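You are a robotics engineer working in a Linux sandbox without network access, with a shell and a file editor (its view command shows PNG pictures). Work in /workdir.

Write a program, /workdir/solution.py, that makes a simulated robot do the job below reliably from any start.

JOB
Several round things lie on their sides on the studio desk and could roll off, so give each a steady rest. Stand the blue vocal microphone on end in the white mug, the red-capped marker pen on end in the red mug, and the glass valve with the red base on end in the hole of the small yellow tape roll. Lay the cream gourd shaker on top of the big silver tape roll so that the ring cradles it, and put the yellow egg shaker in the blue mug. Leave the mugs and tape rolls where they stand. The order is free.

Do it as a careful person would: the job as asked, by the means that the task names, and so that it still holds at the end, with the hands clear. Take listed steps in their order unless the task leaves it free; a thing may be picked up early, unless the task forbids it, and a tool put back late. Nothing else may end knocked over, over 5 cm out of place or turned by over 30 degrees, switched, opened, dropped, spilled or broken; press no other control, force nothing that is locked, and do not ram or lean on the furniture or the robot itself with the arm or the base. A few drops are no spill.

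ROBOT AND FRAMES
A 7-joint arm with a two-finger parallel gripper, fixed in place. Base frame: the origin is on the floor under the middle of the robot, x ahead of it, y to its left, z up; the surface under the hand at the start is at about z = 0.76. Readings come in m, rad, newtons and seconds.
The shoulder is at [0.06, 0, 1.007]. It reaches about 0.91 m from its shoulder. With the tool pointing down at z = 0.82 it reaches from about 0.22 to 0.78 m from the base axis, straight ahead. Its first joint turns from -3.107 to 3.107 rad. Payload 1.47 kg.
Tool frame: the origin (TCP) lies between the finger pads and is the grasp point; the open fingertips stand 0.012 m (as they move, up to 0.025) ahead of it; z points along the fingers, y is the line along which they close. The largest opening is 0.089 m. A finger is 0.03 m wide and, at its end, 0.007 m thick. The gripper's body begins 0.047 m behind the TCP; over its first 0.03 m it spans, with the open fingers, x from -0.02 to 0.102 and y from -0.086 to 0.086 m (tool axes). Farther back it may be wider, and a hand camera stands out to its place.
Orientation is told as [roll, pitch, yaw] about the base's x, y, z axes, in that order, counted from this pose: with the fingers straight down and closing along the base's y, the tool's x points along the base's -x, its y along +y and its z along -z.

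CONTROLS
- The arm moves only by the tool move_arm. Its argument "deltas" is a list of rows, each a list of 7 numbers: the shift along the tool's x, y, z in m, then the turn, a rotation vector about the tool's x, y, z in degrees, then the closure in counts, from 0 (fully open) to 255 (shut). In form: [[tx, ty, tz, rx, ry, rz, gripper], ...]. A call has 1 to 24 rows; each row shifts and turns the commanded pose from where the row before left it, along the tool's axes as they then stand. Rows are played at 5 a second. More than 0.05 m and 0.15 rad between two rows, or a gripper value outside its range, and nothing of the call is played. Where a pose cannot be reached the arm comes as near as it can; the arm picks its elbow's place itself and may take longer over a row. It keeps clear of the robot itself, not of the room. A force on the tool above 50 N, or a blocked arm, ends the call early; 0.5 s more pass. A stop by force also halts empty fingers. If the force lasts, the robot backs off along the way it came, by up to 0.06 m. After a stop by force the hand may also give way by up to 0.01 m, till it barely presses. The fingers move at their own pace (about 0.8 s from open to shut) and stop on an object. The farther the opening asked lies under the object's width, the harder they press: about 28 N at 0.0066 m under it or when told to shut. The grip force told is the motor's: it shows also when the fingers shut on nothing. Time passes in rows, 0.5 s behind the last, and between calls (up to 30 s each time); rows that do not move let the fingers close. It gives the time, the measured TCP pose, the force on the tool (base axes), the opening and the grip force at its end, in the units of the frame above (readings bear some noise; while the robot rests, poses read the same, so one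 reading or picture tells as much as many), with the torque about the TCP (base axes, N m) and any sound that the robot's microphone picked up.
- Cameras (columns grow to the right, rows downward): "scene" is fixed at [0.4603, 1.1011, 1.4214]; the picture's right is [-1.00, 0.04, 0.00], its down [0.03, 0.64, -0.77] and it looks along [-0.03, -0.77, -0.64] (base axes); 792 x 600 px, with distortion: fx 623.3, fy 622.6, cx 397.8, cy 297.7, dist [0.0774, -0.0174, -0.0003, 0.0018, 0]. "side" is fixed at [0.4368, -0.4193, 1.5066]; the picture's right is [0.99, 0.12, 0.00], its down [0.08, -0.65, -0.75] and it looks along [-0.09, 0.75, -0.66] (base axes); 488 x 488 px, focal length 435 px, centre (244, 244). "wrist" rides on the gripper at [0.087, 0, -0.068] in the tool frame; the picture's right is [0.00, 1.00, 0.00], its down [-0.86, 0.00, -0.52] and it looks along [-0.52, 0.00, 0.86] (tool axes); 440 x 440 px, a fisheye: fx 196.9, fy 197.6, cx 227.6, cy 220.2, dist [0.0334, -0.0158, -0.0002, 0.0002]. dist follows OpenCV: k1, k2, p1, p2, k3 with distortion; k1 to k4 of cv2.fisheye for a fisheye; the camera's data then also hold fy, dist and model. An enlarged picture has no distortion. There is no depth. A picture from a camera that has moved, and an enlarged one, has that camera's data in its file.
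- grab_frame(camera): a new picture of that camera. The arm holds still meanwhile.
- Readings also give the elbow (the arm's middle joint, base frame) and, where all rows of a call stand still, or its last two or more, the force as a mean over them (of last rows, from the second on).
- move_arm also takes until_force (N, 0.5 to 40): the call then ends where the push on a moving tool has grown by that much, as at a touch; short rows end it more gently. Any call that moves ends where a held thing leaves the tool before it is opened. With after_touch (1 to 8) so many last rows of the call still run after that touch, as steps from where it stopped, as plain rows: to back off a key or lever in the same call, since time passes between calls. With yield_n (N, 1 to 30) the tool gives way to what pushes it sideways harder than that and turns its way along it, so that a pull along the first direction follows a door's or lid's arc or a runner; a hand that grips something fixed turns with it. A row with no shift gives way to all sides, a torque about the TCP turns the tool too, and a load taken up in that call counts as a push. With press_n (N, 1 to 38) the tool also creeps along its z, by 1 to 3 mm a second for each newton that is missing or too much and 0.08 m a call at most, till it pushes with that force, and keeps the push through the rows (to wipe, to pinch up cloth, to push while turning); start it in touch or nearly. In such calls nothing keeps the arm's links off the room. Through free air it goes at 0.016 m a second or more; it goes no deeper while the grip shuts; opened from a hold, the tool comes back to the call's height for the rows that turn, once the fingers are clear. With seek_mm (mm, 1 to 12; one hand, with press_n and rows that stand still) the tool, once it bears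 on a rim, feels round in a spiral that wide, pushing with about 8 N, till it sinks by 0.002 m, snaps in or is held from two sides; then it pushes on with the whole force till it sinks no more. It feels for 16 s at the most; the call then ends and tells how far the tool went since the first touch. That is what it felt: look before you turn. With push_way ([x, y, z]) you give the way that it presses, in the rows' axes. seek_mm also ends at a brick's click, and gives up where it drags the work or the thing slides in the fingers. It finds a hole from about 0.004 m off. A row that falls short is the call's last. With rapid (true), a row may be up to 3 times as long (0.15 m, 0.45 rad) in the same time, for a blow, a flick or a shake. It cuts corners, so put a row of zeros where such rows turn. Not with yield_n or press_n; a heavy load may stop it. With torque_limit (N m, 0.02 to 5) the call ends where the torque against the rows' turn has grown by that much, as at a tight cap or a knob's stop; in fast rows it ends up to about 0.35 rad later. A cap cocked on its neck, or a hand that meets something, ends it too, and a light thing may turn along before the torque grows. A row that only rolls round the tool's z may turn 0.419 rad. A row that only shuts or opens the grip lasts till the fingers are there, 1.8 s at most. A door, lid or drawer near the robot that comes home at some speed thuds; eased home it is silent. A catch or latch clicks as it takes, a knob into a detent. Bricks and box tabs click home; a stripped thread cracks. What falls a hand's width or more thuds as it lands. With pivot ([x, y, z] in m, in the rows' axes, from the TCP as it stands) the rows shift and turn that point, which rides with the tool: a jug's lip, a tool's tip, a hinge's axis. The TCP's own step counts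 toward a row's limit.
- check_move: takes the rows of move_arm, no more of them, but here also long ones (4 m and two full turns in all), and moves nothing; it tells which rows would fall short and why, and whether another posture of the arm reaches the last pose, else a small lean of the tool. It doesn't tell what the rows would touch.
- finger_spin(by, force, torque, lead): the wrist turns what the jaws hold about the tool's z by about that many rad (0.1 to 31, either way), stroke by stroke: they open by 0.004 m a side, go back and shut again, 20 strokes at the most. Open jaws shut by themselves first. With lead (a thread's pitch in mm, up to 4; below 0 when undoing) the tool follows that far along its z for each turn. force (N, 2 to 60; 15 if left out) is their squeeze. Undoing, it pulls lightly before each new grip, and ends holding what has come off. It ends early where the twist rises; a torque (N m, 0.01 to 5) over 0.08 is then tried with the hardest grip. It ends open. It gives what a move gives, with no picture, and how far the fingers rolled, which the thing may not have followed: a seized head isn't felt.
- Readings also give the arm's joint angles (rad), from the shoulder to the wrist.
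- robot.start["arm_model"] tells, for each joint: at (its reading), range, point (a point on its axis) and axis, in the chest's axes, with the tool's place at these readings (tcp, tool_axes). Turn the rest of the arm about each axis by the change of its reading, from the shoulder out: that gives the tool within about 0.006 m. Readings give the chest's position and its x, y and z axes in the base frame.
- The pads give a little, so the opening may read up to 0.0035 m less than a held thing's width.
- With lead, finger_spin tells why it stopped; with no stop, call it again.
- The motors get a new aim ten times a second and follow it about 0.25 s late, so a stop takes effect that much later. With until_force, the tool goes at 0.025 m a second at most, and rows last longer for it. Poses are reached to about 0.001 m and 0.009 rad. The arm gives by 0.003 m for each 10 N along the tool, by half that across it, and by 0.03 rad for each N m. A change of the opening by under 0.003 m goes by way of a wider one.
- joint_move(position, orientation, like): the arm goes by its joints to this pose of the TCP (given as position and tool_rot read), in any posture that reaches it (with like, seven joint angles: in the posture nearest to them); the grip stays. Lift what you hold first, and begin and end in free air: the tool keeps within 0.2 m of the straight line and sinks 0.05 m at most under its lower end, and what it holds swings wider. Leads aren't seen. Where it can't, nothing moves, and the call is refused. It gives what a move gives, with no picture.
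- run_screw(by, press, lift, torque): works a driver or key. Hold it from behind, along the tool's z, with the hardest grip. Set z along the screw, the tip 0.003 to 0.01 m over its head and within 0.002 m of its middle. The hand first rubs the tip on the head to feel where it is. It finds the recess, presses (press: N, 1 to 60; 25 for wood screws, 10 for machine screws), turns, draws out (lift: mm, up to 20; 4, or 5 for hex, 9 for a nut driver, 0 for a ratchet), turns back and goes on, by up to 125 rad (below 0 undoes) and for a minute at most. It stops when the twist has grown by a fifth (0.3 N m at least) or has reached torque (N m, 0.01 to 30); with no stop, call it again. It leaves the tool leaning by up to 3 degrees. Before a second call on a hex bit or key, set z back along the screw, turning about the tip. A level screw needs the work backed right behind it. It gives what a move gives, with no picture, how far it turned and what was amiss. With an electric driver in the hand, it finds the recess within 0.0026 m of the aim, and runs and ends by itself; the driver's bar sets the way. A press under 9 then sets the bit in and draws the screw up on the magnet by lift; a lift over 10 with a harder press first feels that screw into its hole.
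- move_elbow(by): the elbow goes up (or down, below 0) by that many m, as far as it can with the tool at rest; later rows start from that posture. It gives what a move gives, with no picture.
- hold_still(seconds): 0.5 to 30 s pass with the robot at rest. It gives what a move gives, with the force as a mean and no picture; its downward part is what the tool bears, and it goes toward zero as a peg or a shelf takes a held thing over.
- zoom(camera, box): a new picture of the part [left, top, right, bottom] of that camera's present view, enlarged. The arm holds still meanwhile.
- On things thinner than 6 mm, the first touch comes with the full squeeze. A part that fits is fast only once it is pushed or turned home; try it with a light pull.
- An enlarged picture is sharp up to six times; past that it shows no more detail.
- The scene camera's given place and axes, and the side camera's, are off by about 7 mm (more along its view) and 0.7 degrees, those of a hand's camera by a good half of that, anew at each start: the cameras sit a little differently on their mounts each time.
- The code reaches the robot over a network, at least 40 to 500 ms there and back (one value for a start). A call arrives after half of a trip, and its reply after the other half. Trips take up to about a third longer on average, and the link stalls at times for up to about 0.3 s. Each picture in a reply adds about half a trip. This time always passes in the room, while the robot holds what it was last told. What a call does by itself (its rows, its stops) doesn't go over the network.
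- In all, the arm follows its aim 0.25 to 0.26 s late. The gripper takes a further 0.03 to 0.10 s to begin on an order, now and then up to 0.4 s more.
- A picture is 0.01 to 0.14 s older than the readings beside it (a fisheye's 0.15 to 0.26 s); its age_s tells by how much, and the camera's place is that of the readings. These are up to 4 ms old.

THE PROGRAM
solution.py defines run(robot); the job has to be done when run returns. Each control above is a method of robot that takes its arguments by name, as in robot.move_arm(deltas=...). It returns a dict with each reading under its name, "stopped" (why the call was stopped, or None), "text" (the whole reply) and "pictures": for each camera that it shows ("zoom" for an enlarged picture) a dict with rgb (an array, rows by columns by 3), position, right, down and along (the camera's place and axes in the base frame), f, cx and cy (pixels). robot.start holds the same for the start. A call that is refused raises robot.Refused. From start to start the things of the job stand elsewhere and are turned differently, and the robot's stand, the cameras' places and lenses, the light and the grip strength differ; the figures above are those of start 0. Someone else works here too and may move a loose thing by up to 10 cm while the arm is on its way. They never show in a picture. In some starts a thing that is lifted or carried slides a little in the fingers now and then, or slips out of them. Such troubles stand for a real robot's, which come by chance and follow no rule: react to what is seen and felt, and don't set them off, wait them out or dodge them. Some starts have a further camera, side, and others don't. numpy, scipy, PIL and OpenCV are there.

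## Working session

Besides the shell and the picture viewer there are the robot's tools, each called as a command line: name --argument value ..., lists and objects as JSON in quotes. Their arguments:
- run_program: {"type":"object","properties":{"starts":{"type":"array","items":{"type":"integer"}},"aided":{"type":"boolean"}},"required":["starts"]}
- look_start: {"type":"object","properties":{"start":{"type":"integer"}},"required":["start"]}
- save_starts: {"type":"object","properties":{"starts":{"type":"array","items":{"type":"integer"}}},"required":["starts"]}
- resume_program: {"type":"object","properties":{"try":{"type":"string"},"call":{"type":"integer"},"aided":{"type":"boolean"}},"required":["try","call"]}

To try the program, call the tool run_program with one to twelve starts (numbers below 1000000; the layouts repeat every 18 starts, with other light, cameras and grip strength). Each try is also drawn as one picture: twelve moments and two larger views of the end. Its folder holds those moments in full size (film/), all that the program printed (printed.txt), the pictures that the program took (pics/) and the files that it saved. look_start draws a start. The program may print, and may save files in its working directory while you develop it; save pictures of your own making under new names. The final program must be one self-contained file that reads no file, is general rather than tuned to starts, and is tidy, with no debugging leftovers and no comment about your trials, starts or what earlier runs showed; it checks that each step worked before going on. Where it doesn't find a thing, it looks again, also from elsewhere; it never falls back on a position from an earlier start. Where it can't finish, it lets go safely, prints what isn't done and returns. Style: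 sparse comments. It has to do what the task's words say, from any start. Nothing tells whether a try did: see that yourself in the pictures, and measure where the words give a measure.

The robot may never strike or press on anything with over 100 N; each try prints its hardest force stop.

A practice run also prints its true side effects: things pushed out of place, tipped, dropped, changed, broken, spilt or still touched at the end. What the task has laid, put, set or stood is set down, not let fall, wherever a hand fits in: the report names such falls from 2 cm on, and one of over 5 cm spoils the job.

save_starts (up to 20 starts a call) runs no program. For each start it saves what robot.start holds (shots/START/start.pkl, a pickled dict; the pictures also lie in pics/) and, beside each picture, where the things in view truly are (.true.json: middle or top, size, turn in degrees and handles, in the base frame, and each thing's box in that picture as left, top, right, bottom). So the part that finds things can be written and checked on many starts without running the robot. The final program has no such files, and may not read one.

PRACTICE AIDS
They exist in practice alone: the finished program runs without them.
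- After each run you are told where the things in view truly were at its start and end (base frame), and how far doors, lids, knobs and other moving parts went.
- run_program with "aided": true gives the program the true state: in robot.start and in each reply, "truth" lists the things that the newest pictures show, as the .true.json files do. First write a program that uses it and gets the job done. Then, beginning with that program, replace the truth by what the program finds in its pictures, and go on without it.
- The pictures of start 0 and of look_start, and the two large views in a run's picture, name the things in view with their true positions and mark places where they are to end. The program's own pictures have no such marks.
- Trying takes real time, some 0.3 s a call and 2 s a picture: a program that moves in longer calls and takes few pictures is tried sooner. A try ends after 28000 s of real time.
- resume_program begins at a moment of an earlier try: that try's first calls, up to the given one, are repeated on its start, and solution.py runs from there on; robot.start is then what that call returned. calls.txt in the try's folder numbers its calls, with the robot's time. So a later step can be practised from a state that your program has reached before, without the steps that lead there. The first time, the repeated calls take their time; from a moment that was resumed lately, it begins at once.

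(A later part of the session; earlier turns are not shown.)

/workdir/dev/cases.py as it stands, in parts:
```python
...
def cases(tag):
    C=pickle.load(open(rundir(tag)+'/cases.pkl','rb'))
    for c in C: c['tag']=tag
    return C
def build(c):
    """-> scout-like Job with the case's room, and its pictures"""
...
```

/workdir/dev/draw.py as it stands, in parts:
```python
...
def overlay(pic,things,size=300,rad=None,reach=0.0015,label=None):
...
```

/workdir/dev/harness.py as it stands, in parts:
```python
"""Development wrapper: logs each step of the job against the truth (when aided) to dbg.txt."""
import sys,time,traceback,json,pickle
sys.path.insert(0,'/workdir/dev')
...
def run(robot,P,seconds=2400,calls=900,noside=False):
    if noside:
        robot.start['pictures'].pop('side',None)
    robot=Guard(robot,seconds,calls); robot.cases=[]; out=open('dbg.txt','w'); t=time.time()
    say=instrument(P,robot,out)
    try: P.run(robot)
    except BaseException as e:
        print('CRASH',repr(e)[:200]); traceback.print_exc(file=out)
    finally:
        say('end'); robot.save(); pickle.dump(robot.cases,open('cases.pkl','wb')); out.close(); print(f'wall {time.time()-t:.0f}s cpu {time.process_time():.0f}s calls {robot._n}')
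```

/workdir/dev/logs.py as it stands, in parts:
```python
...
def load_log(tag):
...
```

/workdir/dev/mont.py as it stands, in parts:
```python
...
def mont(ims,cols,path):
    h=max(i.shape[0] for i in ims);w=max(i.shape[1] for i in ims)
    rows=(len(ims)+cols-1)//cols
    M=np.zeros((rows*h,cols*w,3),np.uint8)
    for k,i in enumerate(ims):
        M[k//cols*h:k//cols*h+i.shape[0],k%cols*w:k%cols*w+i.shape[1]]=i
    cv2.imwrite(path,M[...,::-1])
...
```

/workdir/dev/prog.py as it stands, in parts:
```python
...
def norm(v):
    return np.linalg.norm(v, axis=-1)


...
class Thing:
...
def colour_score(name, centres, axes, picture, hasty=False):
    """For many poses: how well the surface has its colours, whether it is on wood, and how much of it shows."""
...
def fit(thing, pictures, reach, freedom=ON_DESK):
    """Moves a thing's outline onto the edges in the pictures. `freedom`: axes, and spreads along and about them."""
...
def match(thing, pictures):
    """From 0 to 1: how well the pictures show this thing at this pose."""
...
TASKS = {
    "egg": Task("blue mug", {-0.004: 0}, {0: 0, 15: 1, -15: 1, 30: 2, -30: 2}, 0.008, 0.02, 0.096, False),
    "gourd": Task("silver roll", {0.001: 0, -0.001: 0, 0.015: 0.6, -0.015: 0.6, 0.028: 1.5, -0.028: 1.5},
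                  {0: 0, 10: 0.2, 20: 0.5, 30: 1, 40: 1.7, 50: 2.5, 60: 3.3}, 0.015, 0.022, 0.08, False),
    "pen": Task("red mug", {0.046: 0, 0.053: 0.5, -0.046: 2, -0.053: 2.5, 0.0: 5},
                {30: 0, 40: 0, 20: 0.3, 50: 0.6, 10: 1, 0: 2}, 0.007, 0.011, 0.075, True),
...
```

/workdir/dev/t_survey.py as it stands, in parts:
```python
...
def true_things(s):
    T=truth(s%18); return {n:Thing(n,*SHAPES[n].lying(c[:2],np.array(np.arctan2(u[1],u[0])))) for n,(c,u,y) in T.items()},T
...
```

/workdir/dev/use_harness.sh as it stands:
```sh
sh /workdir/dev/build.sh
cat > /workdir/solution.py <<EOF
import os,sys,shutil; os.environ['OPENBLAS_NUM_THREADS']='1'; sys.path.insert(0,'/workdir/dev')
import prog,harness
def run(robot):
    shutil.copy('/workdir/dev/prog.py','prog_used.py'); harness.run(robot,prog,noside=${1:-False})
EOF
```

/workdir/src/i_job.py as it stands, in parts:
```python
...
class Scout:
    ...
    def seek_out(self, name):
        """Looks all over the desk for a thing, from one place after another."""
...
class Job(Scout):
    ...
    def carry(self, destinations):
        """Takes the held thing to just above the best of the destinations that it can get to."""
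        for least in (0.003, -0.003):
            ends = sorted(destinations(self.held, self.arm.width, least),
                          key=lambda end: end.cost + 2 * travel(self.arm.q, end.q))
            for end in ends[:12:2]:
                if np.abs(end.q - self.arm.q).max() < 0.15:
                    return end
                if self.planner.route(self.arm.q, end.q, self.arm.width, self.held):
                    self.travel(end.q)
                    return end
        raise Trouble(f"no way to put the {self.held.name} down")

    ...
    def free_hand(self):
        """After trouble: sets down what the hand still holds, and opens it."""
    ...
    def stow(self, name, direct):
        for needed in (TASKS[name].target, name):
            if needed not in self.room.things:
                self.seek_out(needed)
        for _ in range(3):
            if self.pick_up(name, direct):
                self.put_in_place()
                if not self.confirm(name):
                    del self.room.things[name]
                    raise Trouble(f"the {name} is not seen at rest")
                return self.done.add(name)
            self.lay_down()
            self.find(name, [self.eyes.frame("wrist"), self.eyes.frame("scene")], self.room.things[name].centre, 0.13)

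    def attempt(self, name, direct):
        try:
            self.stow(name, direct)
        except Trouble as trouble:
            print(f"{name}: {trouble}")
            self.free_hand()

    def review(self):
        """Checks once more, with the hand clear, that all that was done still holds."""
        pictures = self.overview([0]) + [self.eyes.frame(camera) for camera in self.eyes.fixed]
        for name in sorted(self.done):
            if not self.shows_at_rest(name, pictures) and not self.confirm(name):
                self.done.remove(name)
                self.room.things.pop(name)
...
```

View /workdir/v/a.png

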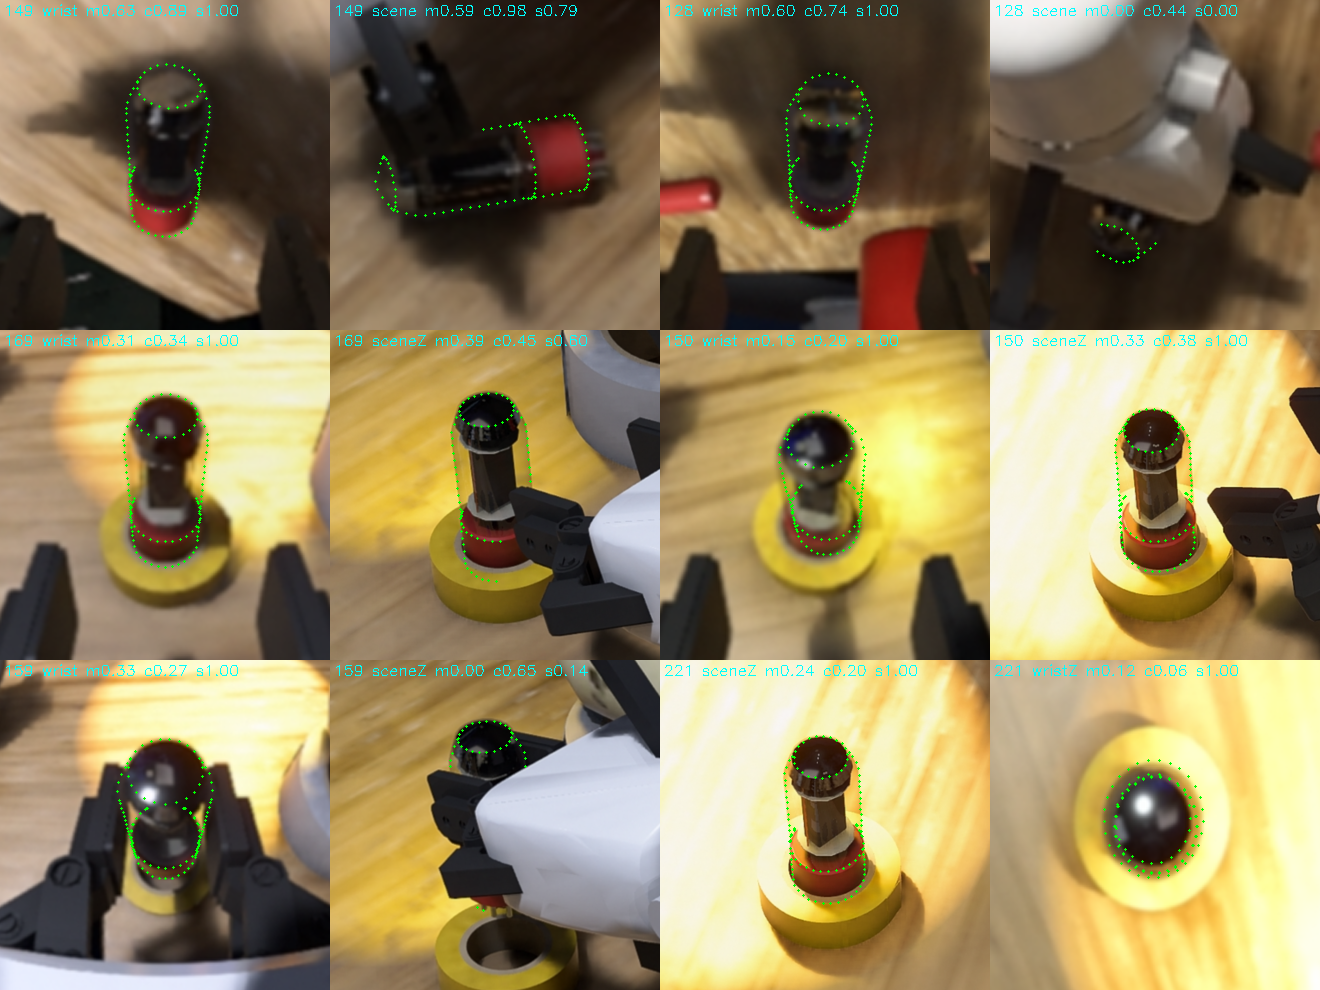

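```bash
cd /workdir; python - <<'E'
def sub(f,a,b):
    s=open(f).read(); assert s.count(a)==1,(f,a,s.count(a)); open(f,'w').write(s.replace(a,b))
J='src/i_job.py'
sub(J,'''                if np.abs(end.q - self.arm.q).max() < 0.15:
                    return end
''','''                if norm(end.outer - self.arm.p) < 0.025 and np.abs(end.R - self.arm.R).max() < 0.2:
                    return end
''')
sub(J,'''        for needed in (TASKS[name].target, name):
            if needed not in self.room.things:
                self.seek_out(needed)
''','''        for needed in (TASKS[name].target, name):
            if needed not in self.room.things:
                self.seek_out(needed)
''')
sub(J,'''        try:
            self.stow(name, direct)
        except Trouble as trouble:
            print(f"{name}: {trouble}")
            self.free_hand()
''','''        try:
            self.stow(name, direct)
        except Trouble as trouble:
            print(f"{name}: {trouble}")
            self.free_hand()
            if name not in self.room.things:
                try:
                    self.seek_out(name)
                except Trouble:
                    pass
''')
sub('dev/harness.py',"calls {robot._n}')","calls {robot._n} rss {resource.getrusage(0).ru_maxrss//1024}MB')")
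sub('dev/harness.py',"json,pickle","json,pickle,resource")
E
sh dev/use_harness.sh; python -c "import solution"; free -m
```

```text
               total        used        free      shared  buff/cache   available
Mem:            3987         320        3569          13         315        3666
Swap:              0           0           0
```

run_program --starts '[2,3,5,7,11,13]' --aided true

```text
start 2: the program ran to its end; ended at 833 s after 454 calls; force stops 0; side effects: mug white was pushed out of place; picture: runs/015_start2/film.png
truly, at the start (base frame, m): gourd shaker middle [0.385, -0.373, 0.795], turned -82.0 degrees; duct tape middle [0.416, -0.181, 0.784], turned -96.0 degrees; egg shaker middle [0.523, 0.133, 0.781], turned -67.0 degrees; mug middle [0.873, 0.17, 0.807], turned 0.0 degrees; marker pen middle [0.741, 0.177, 0.769], turned 135.0 degrees; mug middle [0.432, 0.011, 0.807], turned -156.0 degrees; vocal microphone middle [0.811, 0.023, 0.784], turned -105.0 degrees; mug middle [0.773, -0.241, 0.807], turned 157.0 degrees; amplifier valve middle [0.407, 0.162, 0.775], turned 163.0 degrees; insulating tape middle [0.652, -0.089, 0.769], turned -167.0 degrees
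truly, at the end (base frame, m): gourd shaker middle [0.415, -0.181, 0.843], turned -72.0 degrees; duct tape middle [0.416, -0.181, 0.784], turned -96.0 degrees; egg shaker middle [0.523, 0.133, 0.781], turned -67.0 degrees; mug middle [0.873, 0.17, 0.807], turned 0.0 degrees; marker pen middle [0.444, 0.018, 0.834], turned -127.0 degrees; mug middle [0.432, 0.011, 0.807], turned -156.0 degrees; vocal microphone middle [0.56, -0.192, 0.784], turned -166.0 degrees; mug middle [0.76, -0.241, 0.807], turned -162.0 degrees; amplifier valve middle [0.654, -0.088, 0.807], turned 6.0 degrees; insulating tape middle [0.653, -0.089, 0.769], turned -167.0 degrees
truly, parts that move: desk writing board slides from 0 (shut) to 320 (open) mm: 0 at the start, 0 to 0 on the way, 0 at the end; keyboard c six key turns from 0 (shut) to 2 (open) degrees: -0 at the start, -0 to -0 on the way, -0 at the end; keyboard b five key turns from 0 (shut) to 2 (open) degrees: -0 at the start, -0 to -0 on the way, -0 at the end; keyboard a five key turns from 0 (shut) to 2 (open) degrees: -0 at the start, -0 to -0 on the way, -0 at the end; keyboard a sharp five key turns from 0 (shut) to 2 (open) degrees: -0 at the start, -0 to -0 on the way, -0 at the end; transport remote save button slides from 0 (shut) to 4 (open) mm: -0 at the start, -0 to -0 on the way, -0 at the end; transport remote record button slides from 0 (shut) to 4 (open) mm: -0 at the start, -0 to -0 on the way, -0 at the end; transport remote play button slides from 0 (shut) to 4 (open) mm: -0 at the start, -0 to -0 on the way, -0 at the end
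egg: the blue mug is not to be seen
REFUSED joint_move it found no way there; nothing moved
microphone: it found no way there; nothing moved
egg: the blue mug is not to be seen
microphone: the microphone does not stay put
egg: the blue mug is not to be seen
microphone: the microphone does not stay put
egg: the blue mug is not to be seen
microphone: the microphone does not stay put
Not done: the egg is not at rest with the blue mug; the microphone is not at rest with the white mug
wall 2063s cpu 409s calls 454 rss 228MB

start 3: the program ran to its end; ended at 728 s after 389 calls; force stops 0; side effects: none; picture: runs/015_start3/film.png
truly, at the start (base frame, m): gourd shaker middle [0.781, 0.052, 0.795], turned -49.0 degrees; duct tape middle [0.427, 0.079, 0.784], turned 14.0 degrees; egg shaker middle [0.196, 0.316, 0.781], turned -39.0 degrees; mug middle [0.478, 0.592, 0.807], turned -49.0 degrees; marker pen middle [0.414, 0.516, 0.769], turned 106.0 degrees; mug middle [0.326, 0.173, 0.807], turned 46.0 degrees; vocal microphone middle [0.616, 0.458, 0.784], turned -25.0 degrees; mug middle [0.742, 0.24, 0.807], turned 42.0 degrees; amplifier valve middle [0.39, 0.361, 0.775], turned 86.0 degrees; insulating tape middle [0.573, 0.275, 0.769], turned -135.0 degrees; right gooseneck lamp switch middle [0.668, -0.081, 0.789], turned to 38.0 degrees (shut 0.0, open 38.0)
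truly, at the end (base frame, m): gourd shaker middle [0.428, 0.079, 0.843], turned -96.0 degrees; duct tape middle [0.427, 0.079, 0.784], turned 14.0 degrees; egg shaker middle [0.471, 0.607, 0.788], turned -24.0 degrees; mug middle [0.478, 0.595, 0.807], turned -46.0 degrees; marker pen middle [0.316, 0.16, 0.834], turned -113.0 degrees; mug middle [0.326, 0.173, 0.807], turned 46.0 degrees; vocal microphone middle [0.727, 0.233, 0.872], turned 42.0 degrees; mug middle [0.742, 0.24, 0.807], turned 42.0 degrees; amplifier valve middle [0.573, 0.276, 0.807], turned 30.0 degrees; insulating tape middle [0.573, 0.275, 0.769], turned -135.0 degrees; desk writing board middle [0.463, 0.381, 0.679], slid to 0.0 (shut 0.0, open 0.32); computer mouse middle [0.686, 0.636, 0.777], turned -140.0 degrees; keyboard c six key middle [0.817, 0.509, 0.8], turned to -0.0 degrees (shut 0.0, open 2.0)
truly, parts that move: right gooseneck lamp switch turns from 0 (shut) to 38 (open) degrees: 38 at the start, 38 to 38 on the way, 38 at the end; transport remote save button slides from 0 (shut) to 4 (open) mm: -0 at the start, -0 to -0 on the way, -0 at the end; desk writing board slides from 0 (shut) to 320 (open) mm: 0 at the start, 0 to 0 on the way, 0 at the end; transport remote record button slides from 0 (shut) to 4 (open) mm: -0 at the start, -0 to -0 on the way, -0 at the end; transport remote tempo knob turns from 0 (shut) to 270 (open) degrees: 180 at the start, 180 to 180 on the way, 180 at the end; transport remote play button slides from 0 (shut) to 4 (open) mm: -0 at the start, -0 to -0 on the way, -0 at the end; keyboard c six key turns from 0 (shut) to 2 (open) degrees: -0 at the start, -0 to -0 on the way, -0 at the end; keyboard b five key turns from 0 (shut) to 2 (open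) degrees: -0 at the start, -0 to -0 on the way, -0 at the end
egg: the fingers missed the egg
valve: the valve is not seen at rest
valve: the valve is not to be seen
valve: the valve is not to be seen
valve: the valve is not to be seen
Not done: the valve is not at rest with the yellow roll
wall 1854s cpu 360s calls 389 rss 242MB

start 5: the program ran to its end; ended at 1000 s after 525 calls; force stops 0; side effects: none; picture: runs/015_start5/film.png
truly, at the start (base frame, m): gourd shaker middle [0.648, -0.502, 0.795], turned -107.0 degrees; duct tape middle [0.463, -0.317, 0.784], turned 39.0 degrees; egg shaker middle [0.358, 0.125, 0.781], turned -111.0 degrees; mug middle [0.818, -0.022, 0.807], turned 0.0 degrees; marker pen middle [0.58, 0.043, 0.769], turned 144.0 degrees; mug middle [0.373, -0.146, 0.807], turned 24.0 degrees; vocal microphone middle [0.719, -0.159, 0.784], turned 121.0 degrees; mug middle [0.78, -0.38, 0.807], turned -90.0 degrees; amplifier valve middle [0.501, -0.105, 0.775], turned 161.0 degrees; insulating tape middle [0.6, -0.302, 0.769], turned 180.0 degrees
truly, at the end (base frame, m): gourd shaker middle [0.648, -0.502, 0.795], turned -107.0 degrees; duct tape middle [0.463, -0.317, 0.784], turned 39.0 degrees; egg shaker middle [0.798, -0.024, 0.788], turned 101.0 degrees; mug middle [0.814, -0.022, 0.807], turned 1.0 degrees; marker pen middle [0.355, -0.151, 0.834], turned -116.0 degrees; mug middle [0.373, -0.146, 0.807], turned 24.0 degrees; vocal microphone middle [0.779, -0.358, 0.872], turned 21.0 degrees; mug middle [0.78, -0.38, 0.807], turned -90.0 degrees; amplifier valve middle [0.603, -0.286, 0.806], turned 7.0 degrees; insulating tape middle [0.6, -0.301, 0.769], turned 180.0 degrees; computer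 mouse middle [0.935, -0.127, 0.777], turned 175.0 degrees
truly, parts that move: transport remote save button slides from 0 (shut) to 4 (open) mm: -0 at the start, -0 to -0 on the way, -0 at the end; keyboard c six key turns from 0 (shut) to 2 (open) degrees: -0 at the start, -0 to -0 on the way, -0 at the end; transport remote record button slides from 0 (shut) to 4 (open) mm: -0 at the start, -0 to -0 on the way, -0 at the end; keyboard b five key turns from 0 (shut) to 2 (open) degrees: -0 at the start, -0 to -0 on the way, -0 at the end; transport remote play button slides from 0 (shut) to 4 (open) mm: -0 at the start, -0 to -0 on the way, -0 at the end; transport remote tempo knob turns from 0 (shut) to 270 (open) degrees: 180 at the start, 180 to 180 on the way, 180 at the end; transport remote stop button slides from 0 (shut) to 4 (open) mm: -0 at the start, -0 to -0 on the way, -0 at the end; keyboard a five key turns from 0 (shut) to 2 (open) degrees: -0 at the start, -0 to -0 on the way, -0 at the end
egg: the held thing left the tool; the commanded pose is now the measured one
gourd: the gourd does not stay put
REFUSED joint_move it found no way there; nothing moved
microphone: it found no way there; nothing moved
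valve: the valve is not seen at rest
gourd: the gourd does not stay put
valve: the valve does not stay put
gourd: the gourd does not stay put
CRASH Overdue('526 calls 2402s')
wall 2402s cpu 528s calls 526 rss 234MB

start 7: the program ran to its end; ended at 704 s after 308 calls; force stops 0; side effects: none; picture: runs/015_start7/film.png
truly, at the start (base frame, m): gourd shaker middle [0.88, 0.125, 0.795], turned -47.0 degrees; duct tape middle [0.451, 0.18, 0.784], turned 142.0 degrees; egg shaker middle [0.321, 0.443, 0.781], turned -153.0 degrees; mug middle [0.554, 0.61, 0.807], turned -53.0 degrees; marker pen middle [0.438, 0.451, 0.769], turned 51.0 degrees; mug middle [0.317, 0.246, 0.807], turned -135.0 degrees; vocal microphone middle [0.605, 0.478, 0.784], turned -45.0 degrees; mug middle [0.766, 0.359, 0.807], turned -45.0 degrees; amplifier valve middle [0.42, 0.326, 0.775], turned -70.0 degrees; insulating tape middle [0.56, 0.291, 0.769], turned -149.0 degrees
truly, at the end (base frame, m): gourd shaker middle [0.457, 0.175, 0.842], turned -132.0 degrees; duct tape middle [0.451, 0.18, 0.784], turned 142.0 degrees; egg shaker middle [0.539, 0.628, 0.788], turned 140.0 degrees; mug middle [0.552, 0.607, 0.807], turned -54.0 degrees; marker pen middle [0.33, 0.258, 0.834], turned -51.0 degrees; mug middle [0.317, 0.246, 0.807], turned -135.0 degrees; vocal microphone middle [0.752, 0.372, 0.872], turned 66.0 degrees; mug middle [0.766, 0.359, 0.807], turned -45.0 degrees; amplifier valve middle [0.616, 0.082, 0.775], turned -112.0 degrees; insulating tape middle [0.56, 0.291, 0.769], turned -149.0 degrees; computer mouse middle [0.697, 0.648, 0.777], turned -140.0 degrees; desk writing board middle [0.533, 0.381, 0.679], slid to 0.0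 (shut 0.0, open 0.32); keyboard c six key middle [0.887, 0.509, 0.8], turned to -0.0 degrees (shut 0.0, open 2.0); keyboard b five key middle [0.9, 0.529, 0.8], turned to -0.0 degrees (shut 0.0, open 2.0); keyboard a five key middle [0.913, 0.554, 0.8], turned to -0.0 degrees (shut 0.0, open 2.0); keyboard g five key middle [0.931, 0.571, 0.8], turned to -0.0 degrees (shut 0.0, open 2.0)
truly, parts that move: desk writing board slides from 0 (shut) to 320 (open) mm: 0 at the start, 0 to 0 on the way, 0 at the end; transport remote save button slides from 0 (shut) to 4 (open) mm: -0 at the start, -0 to -0 on the way, -0 at the end; right gooseneck lamp switch turns from 0 (shut) to 38 (open) degrees: 38 at the start, 38 to 38 on the way, 38 at the end; transport remote record button slides from 0 (shut) to 4 (open) mm: -0 at the start, -0 to -0 on the way, -0 at the end; transport remote tempo knob turns from 0 (shut) to 270 (open) degrees: 180 at the start, 180 to 180 on the way, 180 at the end; transport remote play button slides from 0 (shut) to 4 (open) mm: -0 at the start, -0 to -0 on the way, -0 at the end; keyboard c six key turns from 0 (shut) to 2 (open) degrees: -0 at the start, -0 to -0 on the way, -0 at the end; keyboard b five key turns from 0 (shut) to 2 (open) degrees: -0 at the start, -0 to -0 on the way, -0 at the end
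REFUSED joint_move it found no way there; nothing moved
microphone: it found no way there; nothing moved
valve: no way to put the valve down
valve: no way to take the valve
valve: no way to take the valve
valve: no way to take the valve
Not done: the valve is not at rest with the yellow roll
wall 1751s cpu 335s calls 308 rss 226MB

start 11: the program ran to its end; ended at 435 s after 199 calls; force stops 0; side effects: none; picture: runs/015_start11/film.png
truly, at the start (base frame, m): gourd shaker middle [0.774, 0.053, 0.795], turned -176.0 degrees; duct tape middle [0.474, 0.03, 0.784], turned 16.0 degrees; egg shaker middle [0.157, 0.46, 0.781], turned -148.0 degrees; mug middle [0.492, 0.665, 0.807], turned 45.0 degrees; marker pen middle [0.37, 0.648, 0.769], turned -135.0 degrees; mug middle [0.339, 0.253, 0.807], turned -12.0 degrees; vocal microphone middle [0.496, 0.518, 0.784], turned -62.0 degrees; mug middle [0.703, 0.38, 0.807], turned 167.0 degrees; amplifier valve middle [0.247, 0.367, 0.775], turned 139.0 degrees; insulating tape middle [0.525, 0.367, 0.769], turned 44.0 degrees
truly, at the end (base frame, m): gourd shaker middle [0.476, 0.028, 0.842], turned 98.0 degrees; duct tape middle [0.474, 0.031, 0.784], turned 16.0 degrees; egg shaker middle [0.48, 0.653, 0.788], turned 155.0 degrees; mug middle [0.489, 0.662, 0.807], turned 44.0 degrees; marker pen middle [0.321, 0.255, 0.834], turned -67.0 degrees; mug middle [0.339, 0.253, 0.807], turned -12.0 degrees; vocal microphone middle [0.722, 0.375, 0.872], turned 66.0 degrees; mug middle [0.703, 0.38, 0.807], turned 167.0 degrees; amplifier valve middle [0.525, 0.368, 0.807], turned 41.0 degrees; insulating tape middle [0.525, 0.368, 0.769], turned 44.0 degrees
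truly, parts that move: right gooseneck lamp switch turns from 0 (shut) to 38 (open) degrees: 38 at the start, 38 to 38 on the way, 38 at the end; desk writing board slides from 0 (shut) to 320 (open) mm: 0 at the start, 0 to 0 on the way, 0 at the end; keyboard c six key turns from 0 (shut) to 2 (open) degrees: -0 at the start, -0 to -0 on the way, -0 at the end; keyboard b five key turns from 0 (shut) to 2 (open) degrees: -0 at the start, -0 to -0 on the way, -0 at the end; transport remote save button slides from 0 (shut) to 4 (open) mm: -0 at the start, -0 to -0 on the way, -0 at the end; keyboard a five key turns from 0 (shut) to 2 (open) degrees: -0 at the start, -0 to -0 on the way, -0 at the end; transport remote record button slides from 0 (shut) to 4 (open) mm: -0 at the start, -0 to -0 on the way, -0 at the end; transport remote tempo knob turns from 0 (shut) to 270 (open) degrees: 180 at the start, 180 to 180 on the way, 180 at the end
gourd: no way to put the gourd down
All five things are at rest.
wall 1157s cpu 178s calls 199 rss 211MB

start 13: the program ran to its end; ended at 821 s after 397 calls; force stops 0; side effects: none; picture: runs/015_start13/film.png
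truly, at the start (base frame, m): gourd shaker middle [0.822, 0.022, 0.795], turned -150.0 degrees; duct tape middle [0.418, 0.105, 0.784], turned 156.0 degrees; egg shaker middle [0.349, 0.575, 0.781], turned 112.0 degrees; mug middle [0.478, 0.636, 0.807], turned -121.0 degrees; marker pen middle [0.391, 0.486, 0.769], turned -135.0 degrees; mug middle [0.231, 0.286, 0.807], turned -165.0 degrees; vocal microphone middle [0.547, 0.553, 0.784], turned 139.0 degrees; mug middle [0.717, 0.338, 0.807], turned -104.0 degrees; amplifier valve middle [0.417, 0.413, 0.775], turned 138.0 degrees; insulating tape middle [0.494, 0.288, 0.769], turned 119.0 degrees
truly, at the end (base frame, m): gourd shaker middle [0.822, 0.022, 0.795], turned -150.0 degrees; duct tape middle [0.418, 0.105, 0.784], turned 156.0 degrees; egg shaker middle [0.488, 0.66, 0.788], turned 100.0 degrees; mug middle [0.477, 0.636, 0.807], turned -121.0 degrees; marker pen middle [0.248, 0.289, 0.834], turned 9.0 degrees; mug middle [0.231, 0.286, 0.807], turned -165.0 degrees; vocal microphone middle [0.718, 0.355, 0.872], turned 38.0 degrees; mug middle [0.717, 0.338, 0.807], turned -104.0 degrees; amplifier valve middle [0.499, 0.27, 0.806], turned 15.0 degrees; insulating tape middle [0.494, 0.286, 0.769], turned 119.0 degrees; computer mouse middle [0.674, 0.649, 0.777], turned -140.0 degrees; desk writing board middle [0.463, 0.381, 0.679], slid to 0.0 (shut 0.0, open 0.32); keyboard c six key middle [0.817, 0.509, 0.8], turned to -0.0 degrees (shut 0.0, open 2.0); keyboard b five key middle [0.829, 0.529, 0.8], turned to -0.0 degrees (shut 0.0, open 2.0); keyboard a five key middle [0.842, 0.554, 0.8], turned to -0.0 degrees (shut 0.0, open 2.0); keyboard g five key middle [0.86, 0.571, 0.8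], turned to -0.0 degrees (shut 0.0, open 2.0)
truly, parts that move: right gooseneck lamp switch turns from 0 (shut) to 38 (open) degrees: 38 at the start, 38 to 38 on the way, 38 at the end; transport remote save button slides from 0 (shut) to 4 (open) mm: -0 at the start, -0 to -0 on the way, -0 at the end; desk writing board slides from 0 (shut) to 320 (open) mm: 0 at the start, 0 to 0 on the way, 0 at the end; keyboard c six key turns from 0 (shut) to 2 (open) degrees: -0 at the start, -0 to -0 on the way, -0 at the end; keyboard b five key turns from 0 (shut) to 2 (open) degrees: -0 at the start, -0 to -0 on the way, -0 at the end; transport remote record button slides from 0 (shut) to 4 (open) mm: -0 at the start, -0 to -0 on the way, -0 at the end; transport remote tempo knob turns from 0 (shut) to 270 (open) degrees: 180 at the start, 180 to 180 on the way, 180 at the end; transport remote play button slides from 0 (shut) to 4 (open) mm: -0 at the start, -0 to -0 on the way, -0 at the end
gourd: no way to take the gourd
pen: the fingers missed the pen
valve: the valve is not seen at rest
gourd: no way to take the gourd
valve: the valve is not to be seen
gourd: no way to take the gourd
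valve: the valve is not to be seen
gourd: no way to take the gourd
valve: the valve is not to be seen
Not done: the gourd is not at rest with the silver roll; the valve is not at rest with the yellow roll
wall 2055s cpu 457s calls 397 rss 247MB
```

```bash
cd /workdir; cat > dev/lg.sh <<'E'
# usage: lg.sh run pattern [from to]
awk -v a=${3:-0} -v b=${4:-9999} '$1>=a && $1<=b' /workdir/runs/$1/dbg.txt | grep -E "$2" | sed -e 's/cpu *[0-9]* //; s/\.0\([],]\)/\1/g; s/: the force on the tool changed by as much as was asked; the commanded pose now lies on the row.s line, as far along as the tool got//; s/, /,/g' | cut -c1-190
E
sh dev/lg.sh 015_start2 'blue mug|survey' 0 60 | head -20; sh dev/lg.sh 015_start2 'micro|TROUB|stopped|carry|white|lower|freed' 120 260 | head -50
```

```text
 10   12.4s find blue mug n3 False None
 10   12.4s find blue mug n5 False None
 16   50.9s survey {'scene': [4,-2.3,2,-5.4,5.6,0],'wrist': [0.8,0.5,-1.3,-3,1,4.4],'side': [-0.1,-0.8,-3.6,2,-0.6,-3.7]} lamp [410,-500] 
 21   58.3s find blue mug n3 False None
 23   58.3s find blue mug n2 False None
 31   73.6s find blue mug n4 False None
 34   73.6s find blue mug n3 False None
 42   95.1s find blue mug n4 False None
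 45   95.1s find blue mug n3 False None
 45   95.1s seek_out TROUBLE the blue mug is not to be seen
122  260.8s carry placings cost0.4 tilt61 to go [0,-1,1] w20.1 [0.4,0.5,-0,1.5,-0.5,2.1,-0.5]
126  274.2s   stopped: stopped in row 14 [-0.7,0.8,0.8]
126  274.2s lower short -0.1 [-0.7,0.8,0.8] stopped in row 14
138  285.6s choose microphone final cost0.0 tilt17 pitch20 s26 w56 [0.1,0.7,-0,1.4,-0.1,0.7,0.4]
143  298.1s find microphone n2 True 0.56 at [809,24] err[-2,1,-3] yaw 165/165 elev 3/tilt0 z[0.759,0.808]
147  308.1s picked microphone w33.4 [19.7,-0,18.7]
148  308.1s   stopped: it found no way there; nothing moved [0.3,0.4,-2.8]
148  308.1s travel TROUBLE it found no way there; nothing moved
148  308.1s carry TROUBLE it found no way there; nothing moved
150  314.6s carry layings cost1.0 tilt17 to go [0,0,0] w34.2 [-0.3,0.3,0,2.1,-0.5,0.6,1.4]
153  315.8s gauge microphone 0.22 [0.2,0.25] moved [1.1,-0.1,-1.5] 1.2deg err[-1,2,-1] yaw 105/105 elev 1/tilt0 z[0.809,0.858] w33.7
153  315.8s carry layings cost1.0 tilt16 to go [-0,0,-1] w33.7 [-0.3,0.3,0,2.1,-0.4,0.6,1.4]
156  324.5s   stopped: stopped in row 13 [-1.6,-0.7,-1]
156  324.5s lower short 2.5 [-1.6,-0.7,-1] stopped in row 13
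159  328.8s freed
171  353.5s carry placings cost0.0 tilt60 to go [0,-0,-0] w30.9 [0.2,0.6,-0,1.7,-1.1,1.3,2.3]
175  354.6s carry placings cost0.0 tilt59 to go [1,-1,2] w30.9 [0.2,0.6,-0,1.7,-1.1,1.3,2.2]
178  364.2s   stopped: stopped in row 15 [0.8,1.2,0.5]
178  364.2s lower short -1.8 [0.8,1.2,0.5] stopped in row 15
217  415.1s seek_out TROUBLE the blue mug is not to be seen
218  425.2s freed
218  425.2s choose microphone final cost0.0 tilt28 pitch30 s29 w56 [-0.2,0.2,0,2.2,-0.8,0.7,1.8]
224  437.3s find microphone n2 False 0.22 at [560,-190] err[-0,2,-1] yaw 104/104 elev 2/tilt0 z[0.759,0.808]
227  437.3s find microphone n3 False 0.22 at [560,-190] err[-0,2,-1] yaw 104/104 elev 2/tilt0 z[0.759,0.808]
232  446.8s find microphone n3 True 0.41 at [560,-189] err[0,3,-1] yaw 104/104 elev 2/tilt0 z[0.759,0.808]
232  446.8s sought ('microphone',)
232  446.8s choose microphone final cost0.0 tilt28 pitch30 s29 w56 [-0.2,0.2,0,2.2,-0.8,0.7,1.8]
237  459.4s find microphone n2 False 0.41 at [560,-189] err[0,3,-1] yaw 104/104 elev 2/tilt0 z[0.759,0.808]
240  459.4s find microphone n3 False 0.41 at [560,-189] err[0,3,-1] yaw 104/104 elev 2/tilt0 z[0.759,0.808]
245  468.7s find microphone n3 True 0.42 at [560,-189] err[0,3,-1] yaw 104/104 elev 2/tilt0 z[0.759,0.808]
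245  468.7s sought ('microphone',)
245  468.7s choose microphone final cost0.0 tilt28 pitch30 s29 w56 [-0.2,0.2,0,2.2,-0.8,0.7,1.8]
250  482.8s find microphone n2 False 0.42 at [560,-189] err[0,3,-1] yaw 104/104 elev 2/tilt0 z[0.759,0.808]
253  482.8s find microphone n3 False 0.42 at [560,-189] err[0,3,-1] yaw 104/104 elev 2/tilt0 z[0.759,0.808]
258  491.5s find microphone n3 True 0.42 at [560,-189] err[0,3,-1] yaw 104/104 elev 2/tilt0 z[0.759,0.808]
258  491.5s sought ('microphone',)
258  491.5s choose microphone final cost0.0 tilt28 pitch30 s29 w56 [-0.2,0.2,0,2.2,-0.8,0.7,1.8]
```

```bash
cd /workdir; cat > dev/calls.py <<'E'
import sys; sys.path.insert(0,'/workdir/dev')
from logs import *
L=load_log(sys.argv[1])
for i in range(int(sys.argv[2]),int(sys.argv[3])+1):
    n,a,r=L[i]; f=lambda v,d=3: np.round(v,d).tolist()
    if n in('grab_frame','zoom'): print(i,n,a.get('camera')); continue
    arg=f"to {f(a['position'])} {f(a['orientation'],2)} like {f(a['like'],2)}" if n=='joint_move' else f"{len(a['deltas'])}rows {f(np.sum(a['deltas'],0)[:6])} g{a['deltas'][-1][6]}" if n=='move_arm' else ''
    print(i,n,arg,'->',r if isinstance(r,str) else f"{f(r['position'])} q{f(r['joint angles'],2)} w{r['grip_width']} F{r['force']} {(r['stopped'] or '')[:30]}")
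E
python dev/calls.py 015_start2 146 150; for s in 5 7; do n=$(grep 'found no way' runs/015_start$s/dbg.txt | head -1 | awk '{print $1}'); python dev/calls.py 015_start$s $((n-1)) $((n+1)); done; python - <<'E'
import sys; sys.path.insert(0,'/workdir/dev')
from logs import *
L=load_log('015_start2')
for i,(n,a,r) in enumerate(L):
    if isinstance(r,dict) and r.get('truth'):
        for t in r['truth']:
            if t['name']=='mug' and abs(t['centre'][1]+.24)<.03:
                k=(t['centre'],t['yaw'])
                if k!=globals().get('last'): print(i,k); last=k
print(L[0][2]['arm_model']['range'])
E
```

```text
146 move_arm 1rows [0, 0, 0, 0, 0, 0] g254 -> [0.785, 0.03, 0.793] q[0.08, 0.9, -0.02, 1.31, -0.14, 0.66, 0.43] w0.0334 F[1.5, -0.1, 0.9] 
147 move_arm 4rows [0.004, -0.0, -0.031, 0.134, 0.177, -0.063] g254 -> [0.778, 0.032, 0.822] q[0.08, 0.82, -0.02, 1.35, -0.14, 0.68, 0.43] w0.0334 F[0.3, 0.4, -2.8] 
148 joint_move to [0.816, 0.146, 1.023] [-0.46, -0.78, 1.67] like [0.03, 0.77, -0.02, 1.05, 0.92, 1.0, 1.3] -> it found no way there; nothing moved
149 hold_still  -> [0.779, 0.032, 0.822] q[0.08, 0.82, -0.02, 1.35, -0.14, 0.68, 0.43] w0.0334 F[-0.3, -0.3, -2.6] 
150 joint_move to [0.554, -0.166, 0.843] [0.0, 0.3, 1.82] like [-0.26, 0.26, 0.01, 2.14, -0.46, 0.64, 1.43] -> [0.554, -0.166, 0.842] q[-0.26, 0.26, 0.0, 2.14, -0.45, 0.64, 1.42] w0.0342 F[0.4, -0.4, -3.3] 
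121 move_arm 3rows [0.001, -0.003, -0.029, -0.239, -0.302, -0.031] g254 -> [0.741, -0.143, 0.821] q[-0.11, 1.01, -0.08, 0.94, -0.13, 1.21, 2.51] w0.0332 F[0.2, -0.3, -3.0] 
122 joint_move to [0.747, -0.27, 1.009] [0.76, 0.39, 2.82] like [-0.13, 0.86, -0.04, 0.89, -0.82, 1.29, 0.53] -> it found no way there; nothing moved
123 hold_still  -> [0.741, -0.143, 0.821] q[-0.11, 1.01, -0.08, 0.94, -0.13, 1.21, 2.52] w0.0332 F[0.9, -0.3, -2.6] 
106 move_arm 4rows [0.006, -0.002, -0.03, -0.074, 0.063, -0.128] g254 -> [0.582, 0.456, 0.822] q[0.72, 0.72, -0.01, 1.53, 0.05, 0.59, -0.11] w0.0336 F[0.2, -0.1, -3.2] 
107 joint_move to [0.692, 0.415, 1.039] [0.49, -0.76, -1.04] like [0.77, 0.78, 0.02, 0.97, -0.9, 1.15, -1.23] -> it found no way there; nothing moved
108 hold_still  -> [0.583, 0.456, 0.823] q[0.72, 0.72, -0.01, 1.53, 0.05, 0.59, -0.11] w0.0336 F[-0.1, 0.4, -2.8] 
0 ([0.773, -0.241, 0.807], 157.0)
150 ([0.76, -0.241, 0.807], -162.0)
[[-3.05433, 3.05433], [-2.02458, 2.05949], [-3.05433, 3.05433], [-0.05236, 3.15905], [-3.05433, 3.05433], [-1.65806, 3.10669], [-3.05433, 3.05433]]
```

```bash
cd /workdir; export OPENBLAS_NUM_THREADS=1; python - <<'E'
import sys; sys.path.insert(0,'dev')
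from cases import *
from t_survey import true_things
ims=[]
TT,T=true_things(2)
c=[c for c in cases('015_start2') if c['name']=='blue mug'][1]; job,pics=build(c)
for p in pics:
    th=fit(TT['blue mug'],[p],0.004); col,d,seen=colour_score('blue mug',th.centre[None],th.axis[None],p)
    ims.append(overlay(p,[th],260,label=f'm{th.score:.2f} c{col[0]:.2f} d{d[0]:.2f} s{seen[0]:.2f}'))
ims.append(cv2.resize(pics[3].rgb.astype(np.uint8),(260,197)))
for tag,call,name in [('015_start2',224,'microphone'),('015_start2',227,'microphone')]+[('015_start5',c['call'],'gourd') for c in cases('015_start5') if c['name']=='gourd' and not c['res']][:2]:
    c=[c for c in cases(tag) if c['call']==call and c['name']==name][-1]; job,pics=build(c); 
    for p in (pics+pics)[:3]:
        th=fit(Thing(*c['thing']),pics,0.004); col,d,seen=colour_score(name,th.centre[None],th.axis[None],p)
        ims.append(overlay(p,[th],260,label=f'{p.label} m{match(th,[p]):.2f} c{col[0]:.2f} s{seen[0]:.2f}'))
mont(ims,6,'v/a.png')
E
```

```text
(no output)
```

View /workdir/v/a.png

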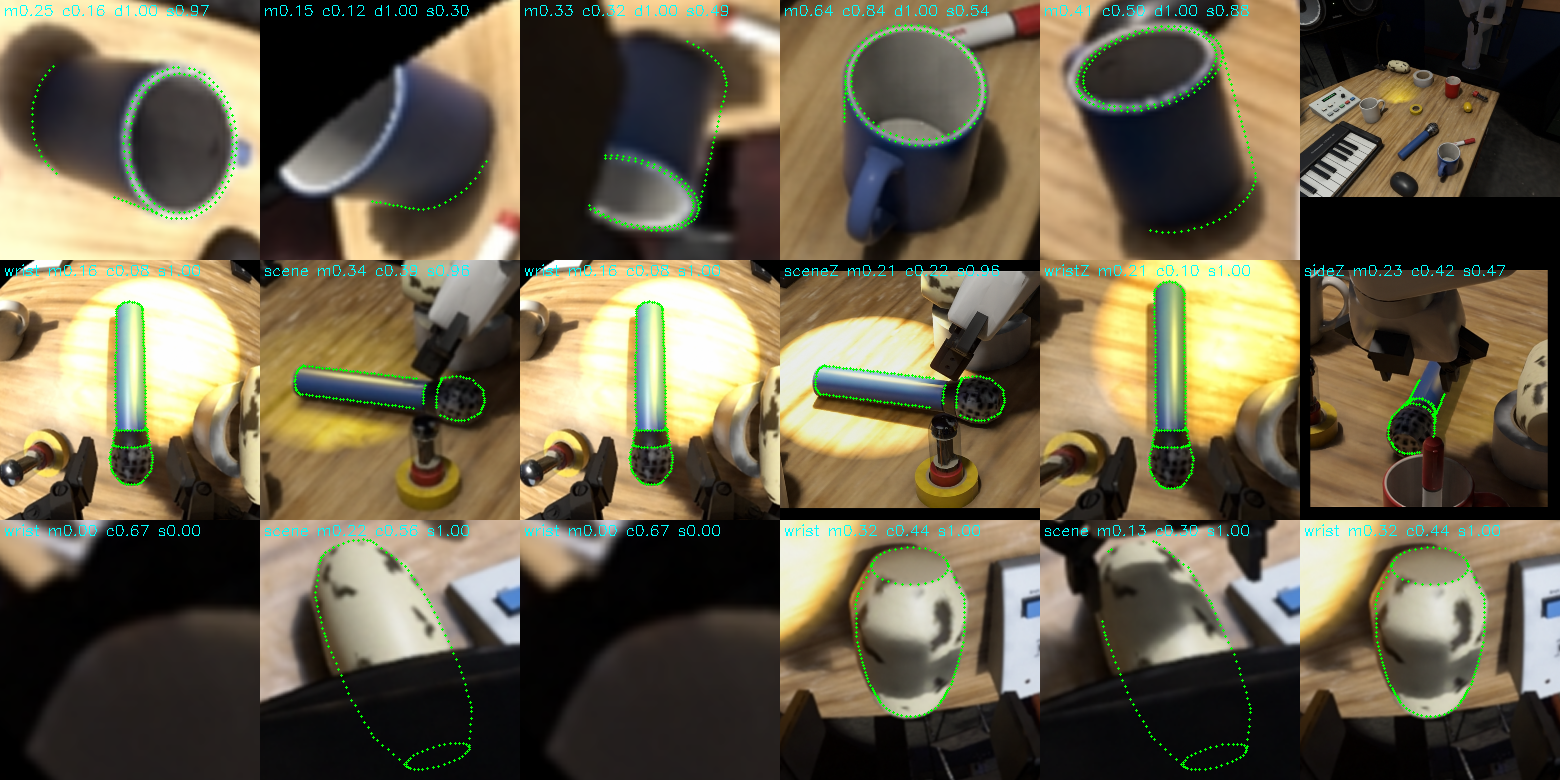

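```bash
cd /workdir; sh dev/lg.sh 015_start2 'white mug' 0 20; for s in 5 13 3; do echo == $s; n=$(grep 'picked valve' runs/015_start$s/dbg.txt | head -1 | awk '{print $1}'); sh dev/lg.sh 015_start$s '.' $((n-6)) $((n+36)) | grep -v stopped:; done
```

```text
 10   12.4s find white mug n3 True 0.55 at [853,174] err[-1,4,0]
== 5
142  318.9s find valve n2 True 0.61 at [500,-106] err[-1,-1,0] yaw 72/71 elev 0/tilt0 z[0.76,0.791]
142  318.9s find gourd n2 False 0.51 at [649,-504] err[1,-2,-0] yaw 75/-107 elev 0/tilt0 z[0.76,0.83]
146  328.3s picked valve w31.0 [8,-0,26.2]
148  334.4s carry placings cost0.1 tilt50 to go [0,-0,0] w31.0 [-0.2,0.6,-0,1.7,-1.1,1,-1]
152  335.5s gauge valve 0.54 [0.52,0.56,0] moved [1.8,-0.1,1.7] 1.8deg err[0,1,-4] yaw -98/-96 elev 88/tilt90 z[0.801,0.896] w31.0
152  335.5s find yellow roll n3 False 0.48 at [600,-302] err[-0,-0,0]
156  340.0s find yellow roll n3 False 0.48 at [600,-302] err[-0,-0,0]
156  340.0s carry placings cost0.1 tilt52 to go [1,0,2] w31.0 [-0.2,0.6,-0,1.7,-1.1,1.1,-1]
161  349.3s lower short 3.7 [0.7,0,-0.6] stopped in row 12
164  353.6s let go
167  354.7s at_rest valve n2 False 0.07 off[-0,1,48] err[-3,-15,2] yaw 122/-83 elev 88/tilt120 z[0.755,0.857]
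171  359.8s at_rest valve n1 False 0.25 off[-1,-0,48] err[-5,-17,2] yaw -106/-83 elev 88/tilt120 z[0.755,0.857]
174  359.8s at_rest valve n3 False 0.08 off[-2,0,49] err[-5,-16,3] yaw 172/-83 elev 87/tilt120 z[0.755,0.857]
177  366.3s at_rest valve n1 False 0.24 off[-1,0,48] err[-4,-16,2] yaw 155/-83 elev 90/tilt120 z[0.755,0.857]
180  366.3s at_rest valve n3 False 0.13 off[-1,0,49] err[-4,-16,3] yaw 142/-83 elev 89/tilt120 z[0.755,0.857]
181  369.7s freed
== 13
 91  207.6s find valve n2 True 0.67 at [415,411] err[-2,-2,0] yaw 48/48 elev 0/tilt0 z[0.76,0.791]
 95  215.8s picked valve w30.8 [-15.9,0,22]
 97  220.8s carry placings cost0.0 tilt70 to go [-0,0,-0] w30.8 [1,0.9,-0,1.3,-0.8,1.8,2.4]
101  221.8s gauge valve 0.42 [0.36,0,0.39] moved [-0.9,-0.6,0.2] 0.6deg err[0,0,-4] yaw 81/-73 elev 89/tilt90 z[0.802,0.898] w30.8
101  221.8s find yellow roll n3 True 0.74 at [495,288] err[1,0,1]
101  221.8s carry placings cost0.0 tilt69 to go [-0,1,1] w30.8 [1,0.9,-0,1.3,-0.8,1.8,2.4]
104  230.0s lower short 3.7 [-0.4,-0.3,0.5] stopped in row 10
107  234.2s let go
110  235.2s at_rest valve n2 False 0.17 off[0,-2,48] err[-4,17,2] yaw 122/-75 elev 86/tilt56 z[0.758,0.854]
113  238.9s at_rest valve n1 False 0.19 off[-1,1,48] err[-5,19,2] yaw -66/-75 elev 87/tilt56 z[0.758,0.854]
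116  238.9s at_rest valve n3 False 0.23 off[0,-1,50] err[-3,17,4] yaw 155/-75 elev 89/tilt56 z[0.758,0.854]
119  245.2s at_rest valve n1 False 0.05 off[-1,2,48] err[-5,20,2] yaw -71/-75 elev 88/tilt56 z[0.758,0.854]
122  245.2s at_rest valve n3 False 0.15 off[-0,-3,49] err[-4,15,3] yaw -118/-75 elev 89/tilt56 z[0.758,0.854]
123  248.2s freed
128  250.9s find valve n3 False None
129  250.9s find valve n1 False None
== 3
113  242.9s find valve n2 True 0.48 at [389,362] err[-1,1,0] yaw -4/-4 elev 0/tilt0 z[0.76,0.791]
113  242.9s find red mug n2 False 0.43 at [315,159] err[2,-1,0]
117  253.0s picked valve w30.7 [-12.5,0,24.5]
119  257.4s carry placings cost0.1 tilt60 to go [0,-0,0] w30.7 [0.9,0.8,-0,1.5,-0.9,1.5,2.3]
123  258.5s gauge valve 0.35 [0.28,0.49,0] moved [-2.9,-0.2,2.5] 0.4deg err[0,-0,-4] yaw 106/-60 elev 89/tilt90 z[0.799,0.894] w30.7
123  258.5s find yellow roll n3 True 0.70 at [574,276] err[1,1,0]
123  258.5s carry placings cost0.0 tilt60 to go [-0,1,4] w30.7 [0.9,0.7,-0,1.5,-0.9,1.5,2.3]
126  267.7s lower short -4.6 [-0.5,-0.6,0.9] stopped in row 16
129  271.7s let go
132  272.8s at_rest valve n2 False 0.24 off[0,-0,44] err[1,-1,-3] yaw 123/-60 elev 88/tilt90 z[0.76,0.855]
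135  276.3s at_rest valve n1 False 0.32 off[-1,-2,48] err[-0,-2,1] yaw -14/-60 elev 86/tilt90 z[0.76,0.855]
138  276.3s at_rest valve n3 False 0.30 off[-1,3,47] err[-1,2,-0] yaw 40/-60 elev 87/tilt90 z[0.76,0.855]
141  282.9s at_rest valve n1 False 0.33 off[1,-5,47] err[2,-6,0] yaw -74/-60 elev 85/tilt90 z[0.76,0.855]
144  282.9s at_rest valve n3 False 0.25 off[1,-1,44] err[2,-1,-3] yaw 145/-60 elev 87/tilt90 z[0.76,0.855]
145  286.3s freed
150  289.5s find valve n3 False None
151  289.5s find valve n1 False None
```

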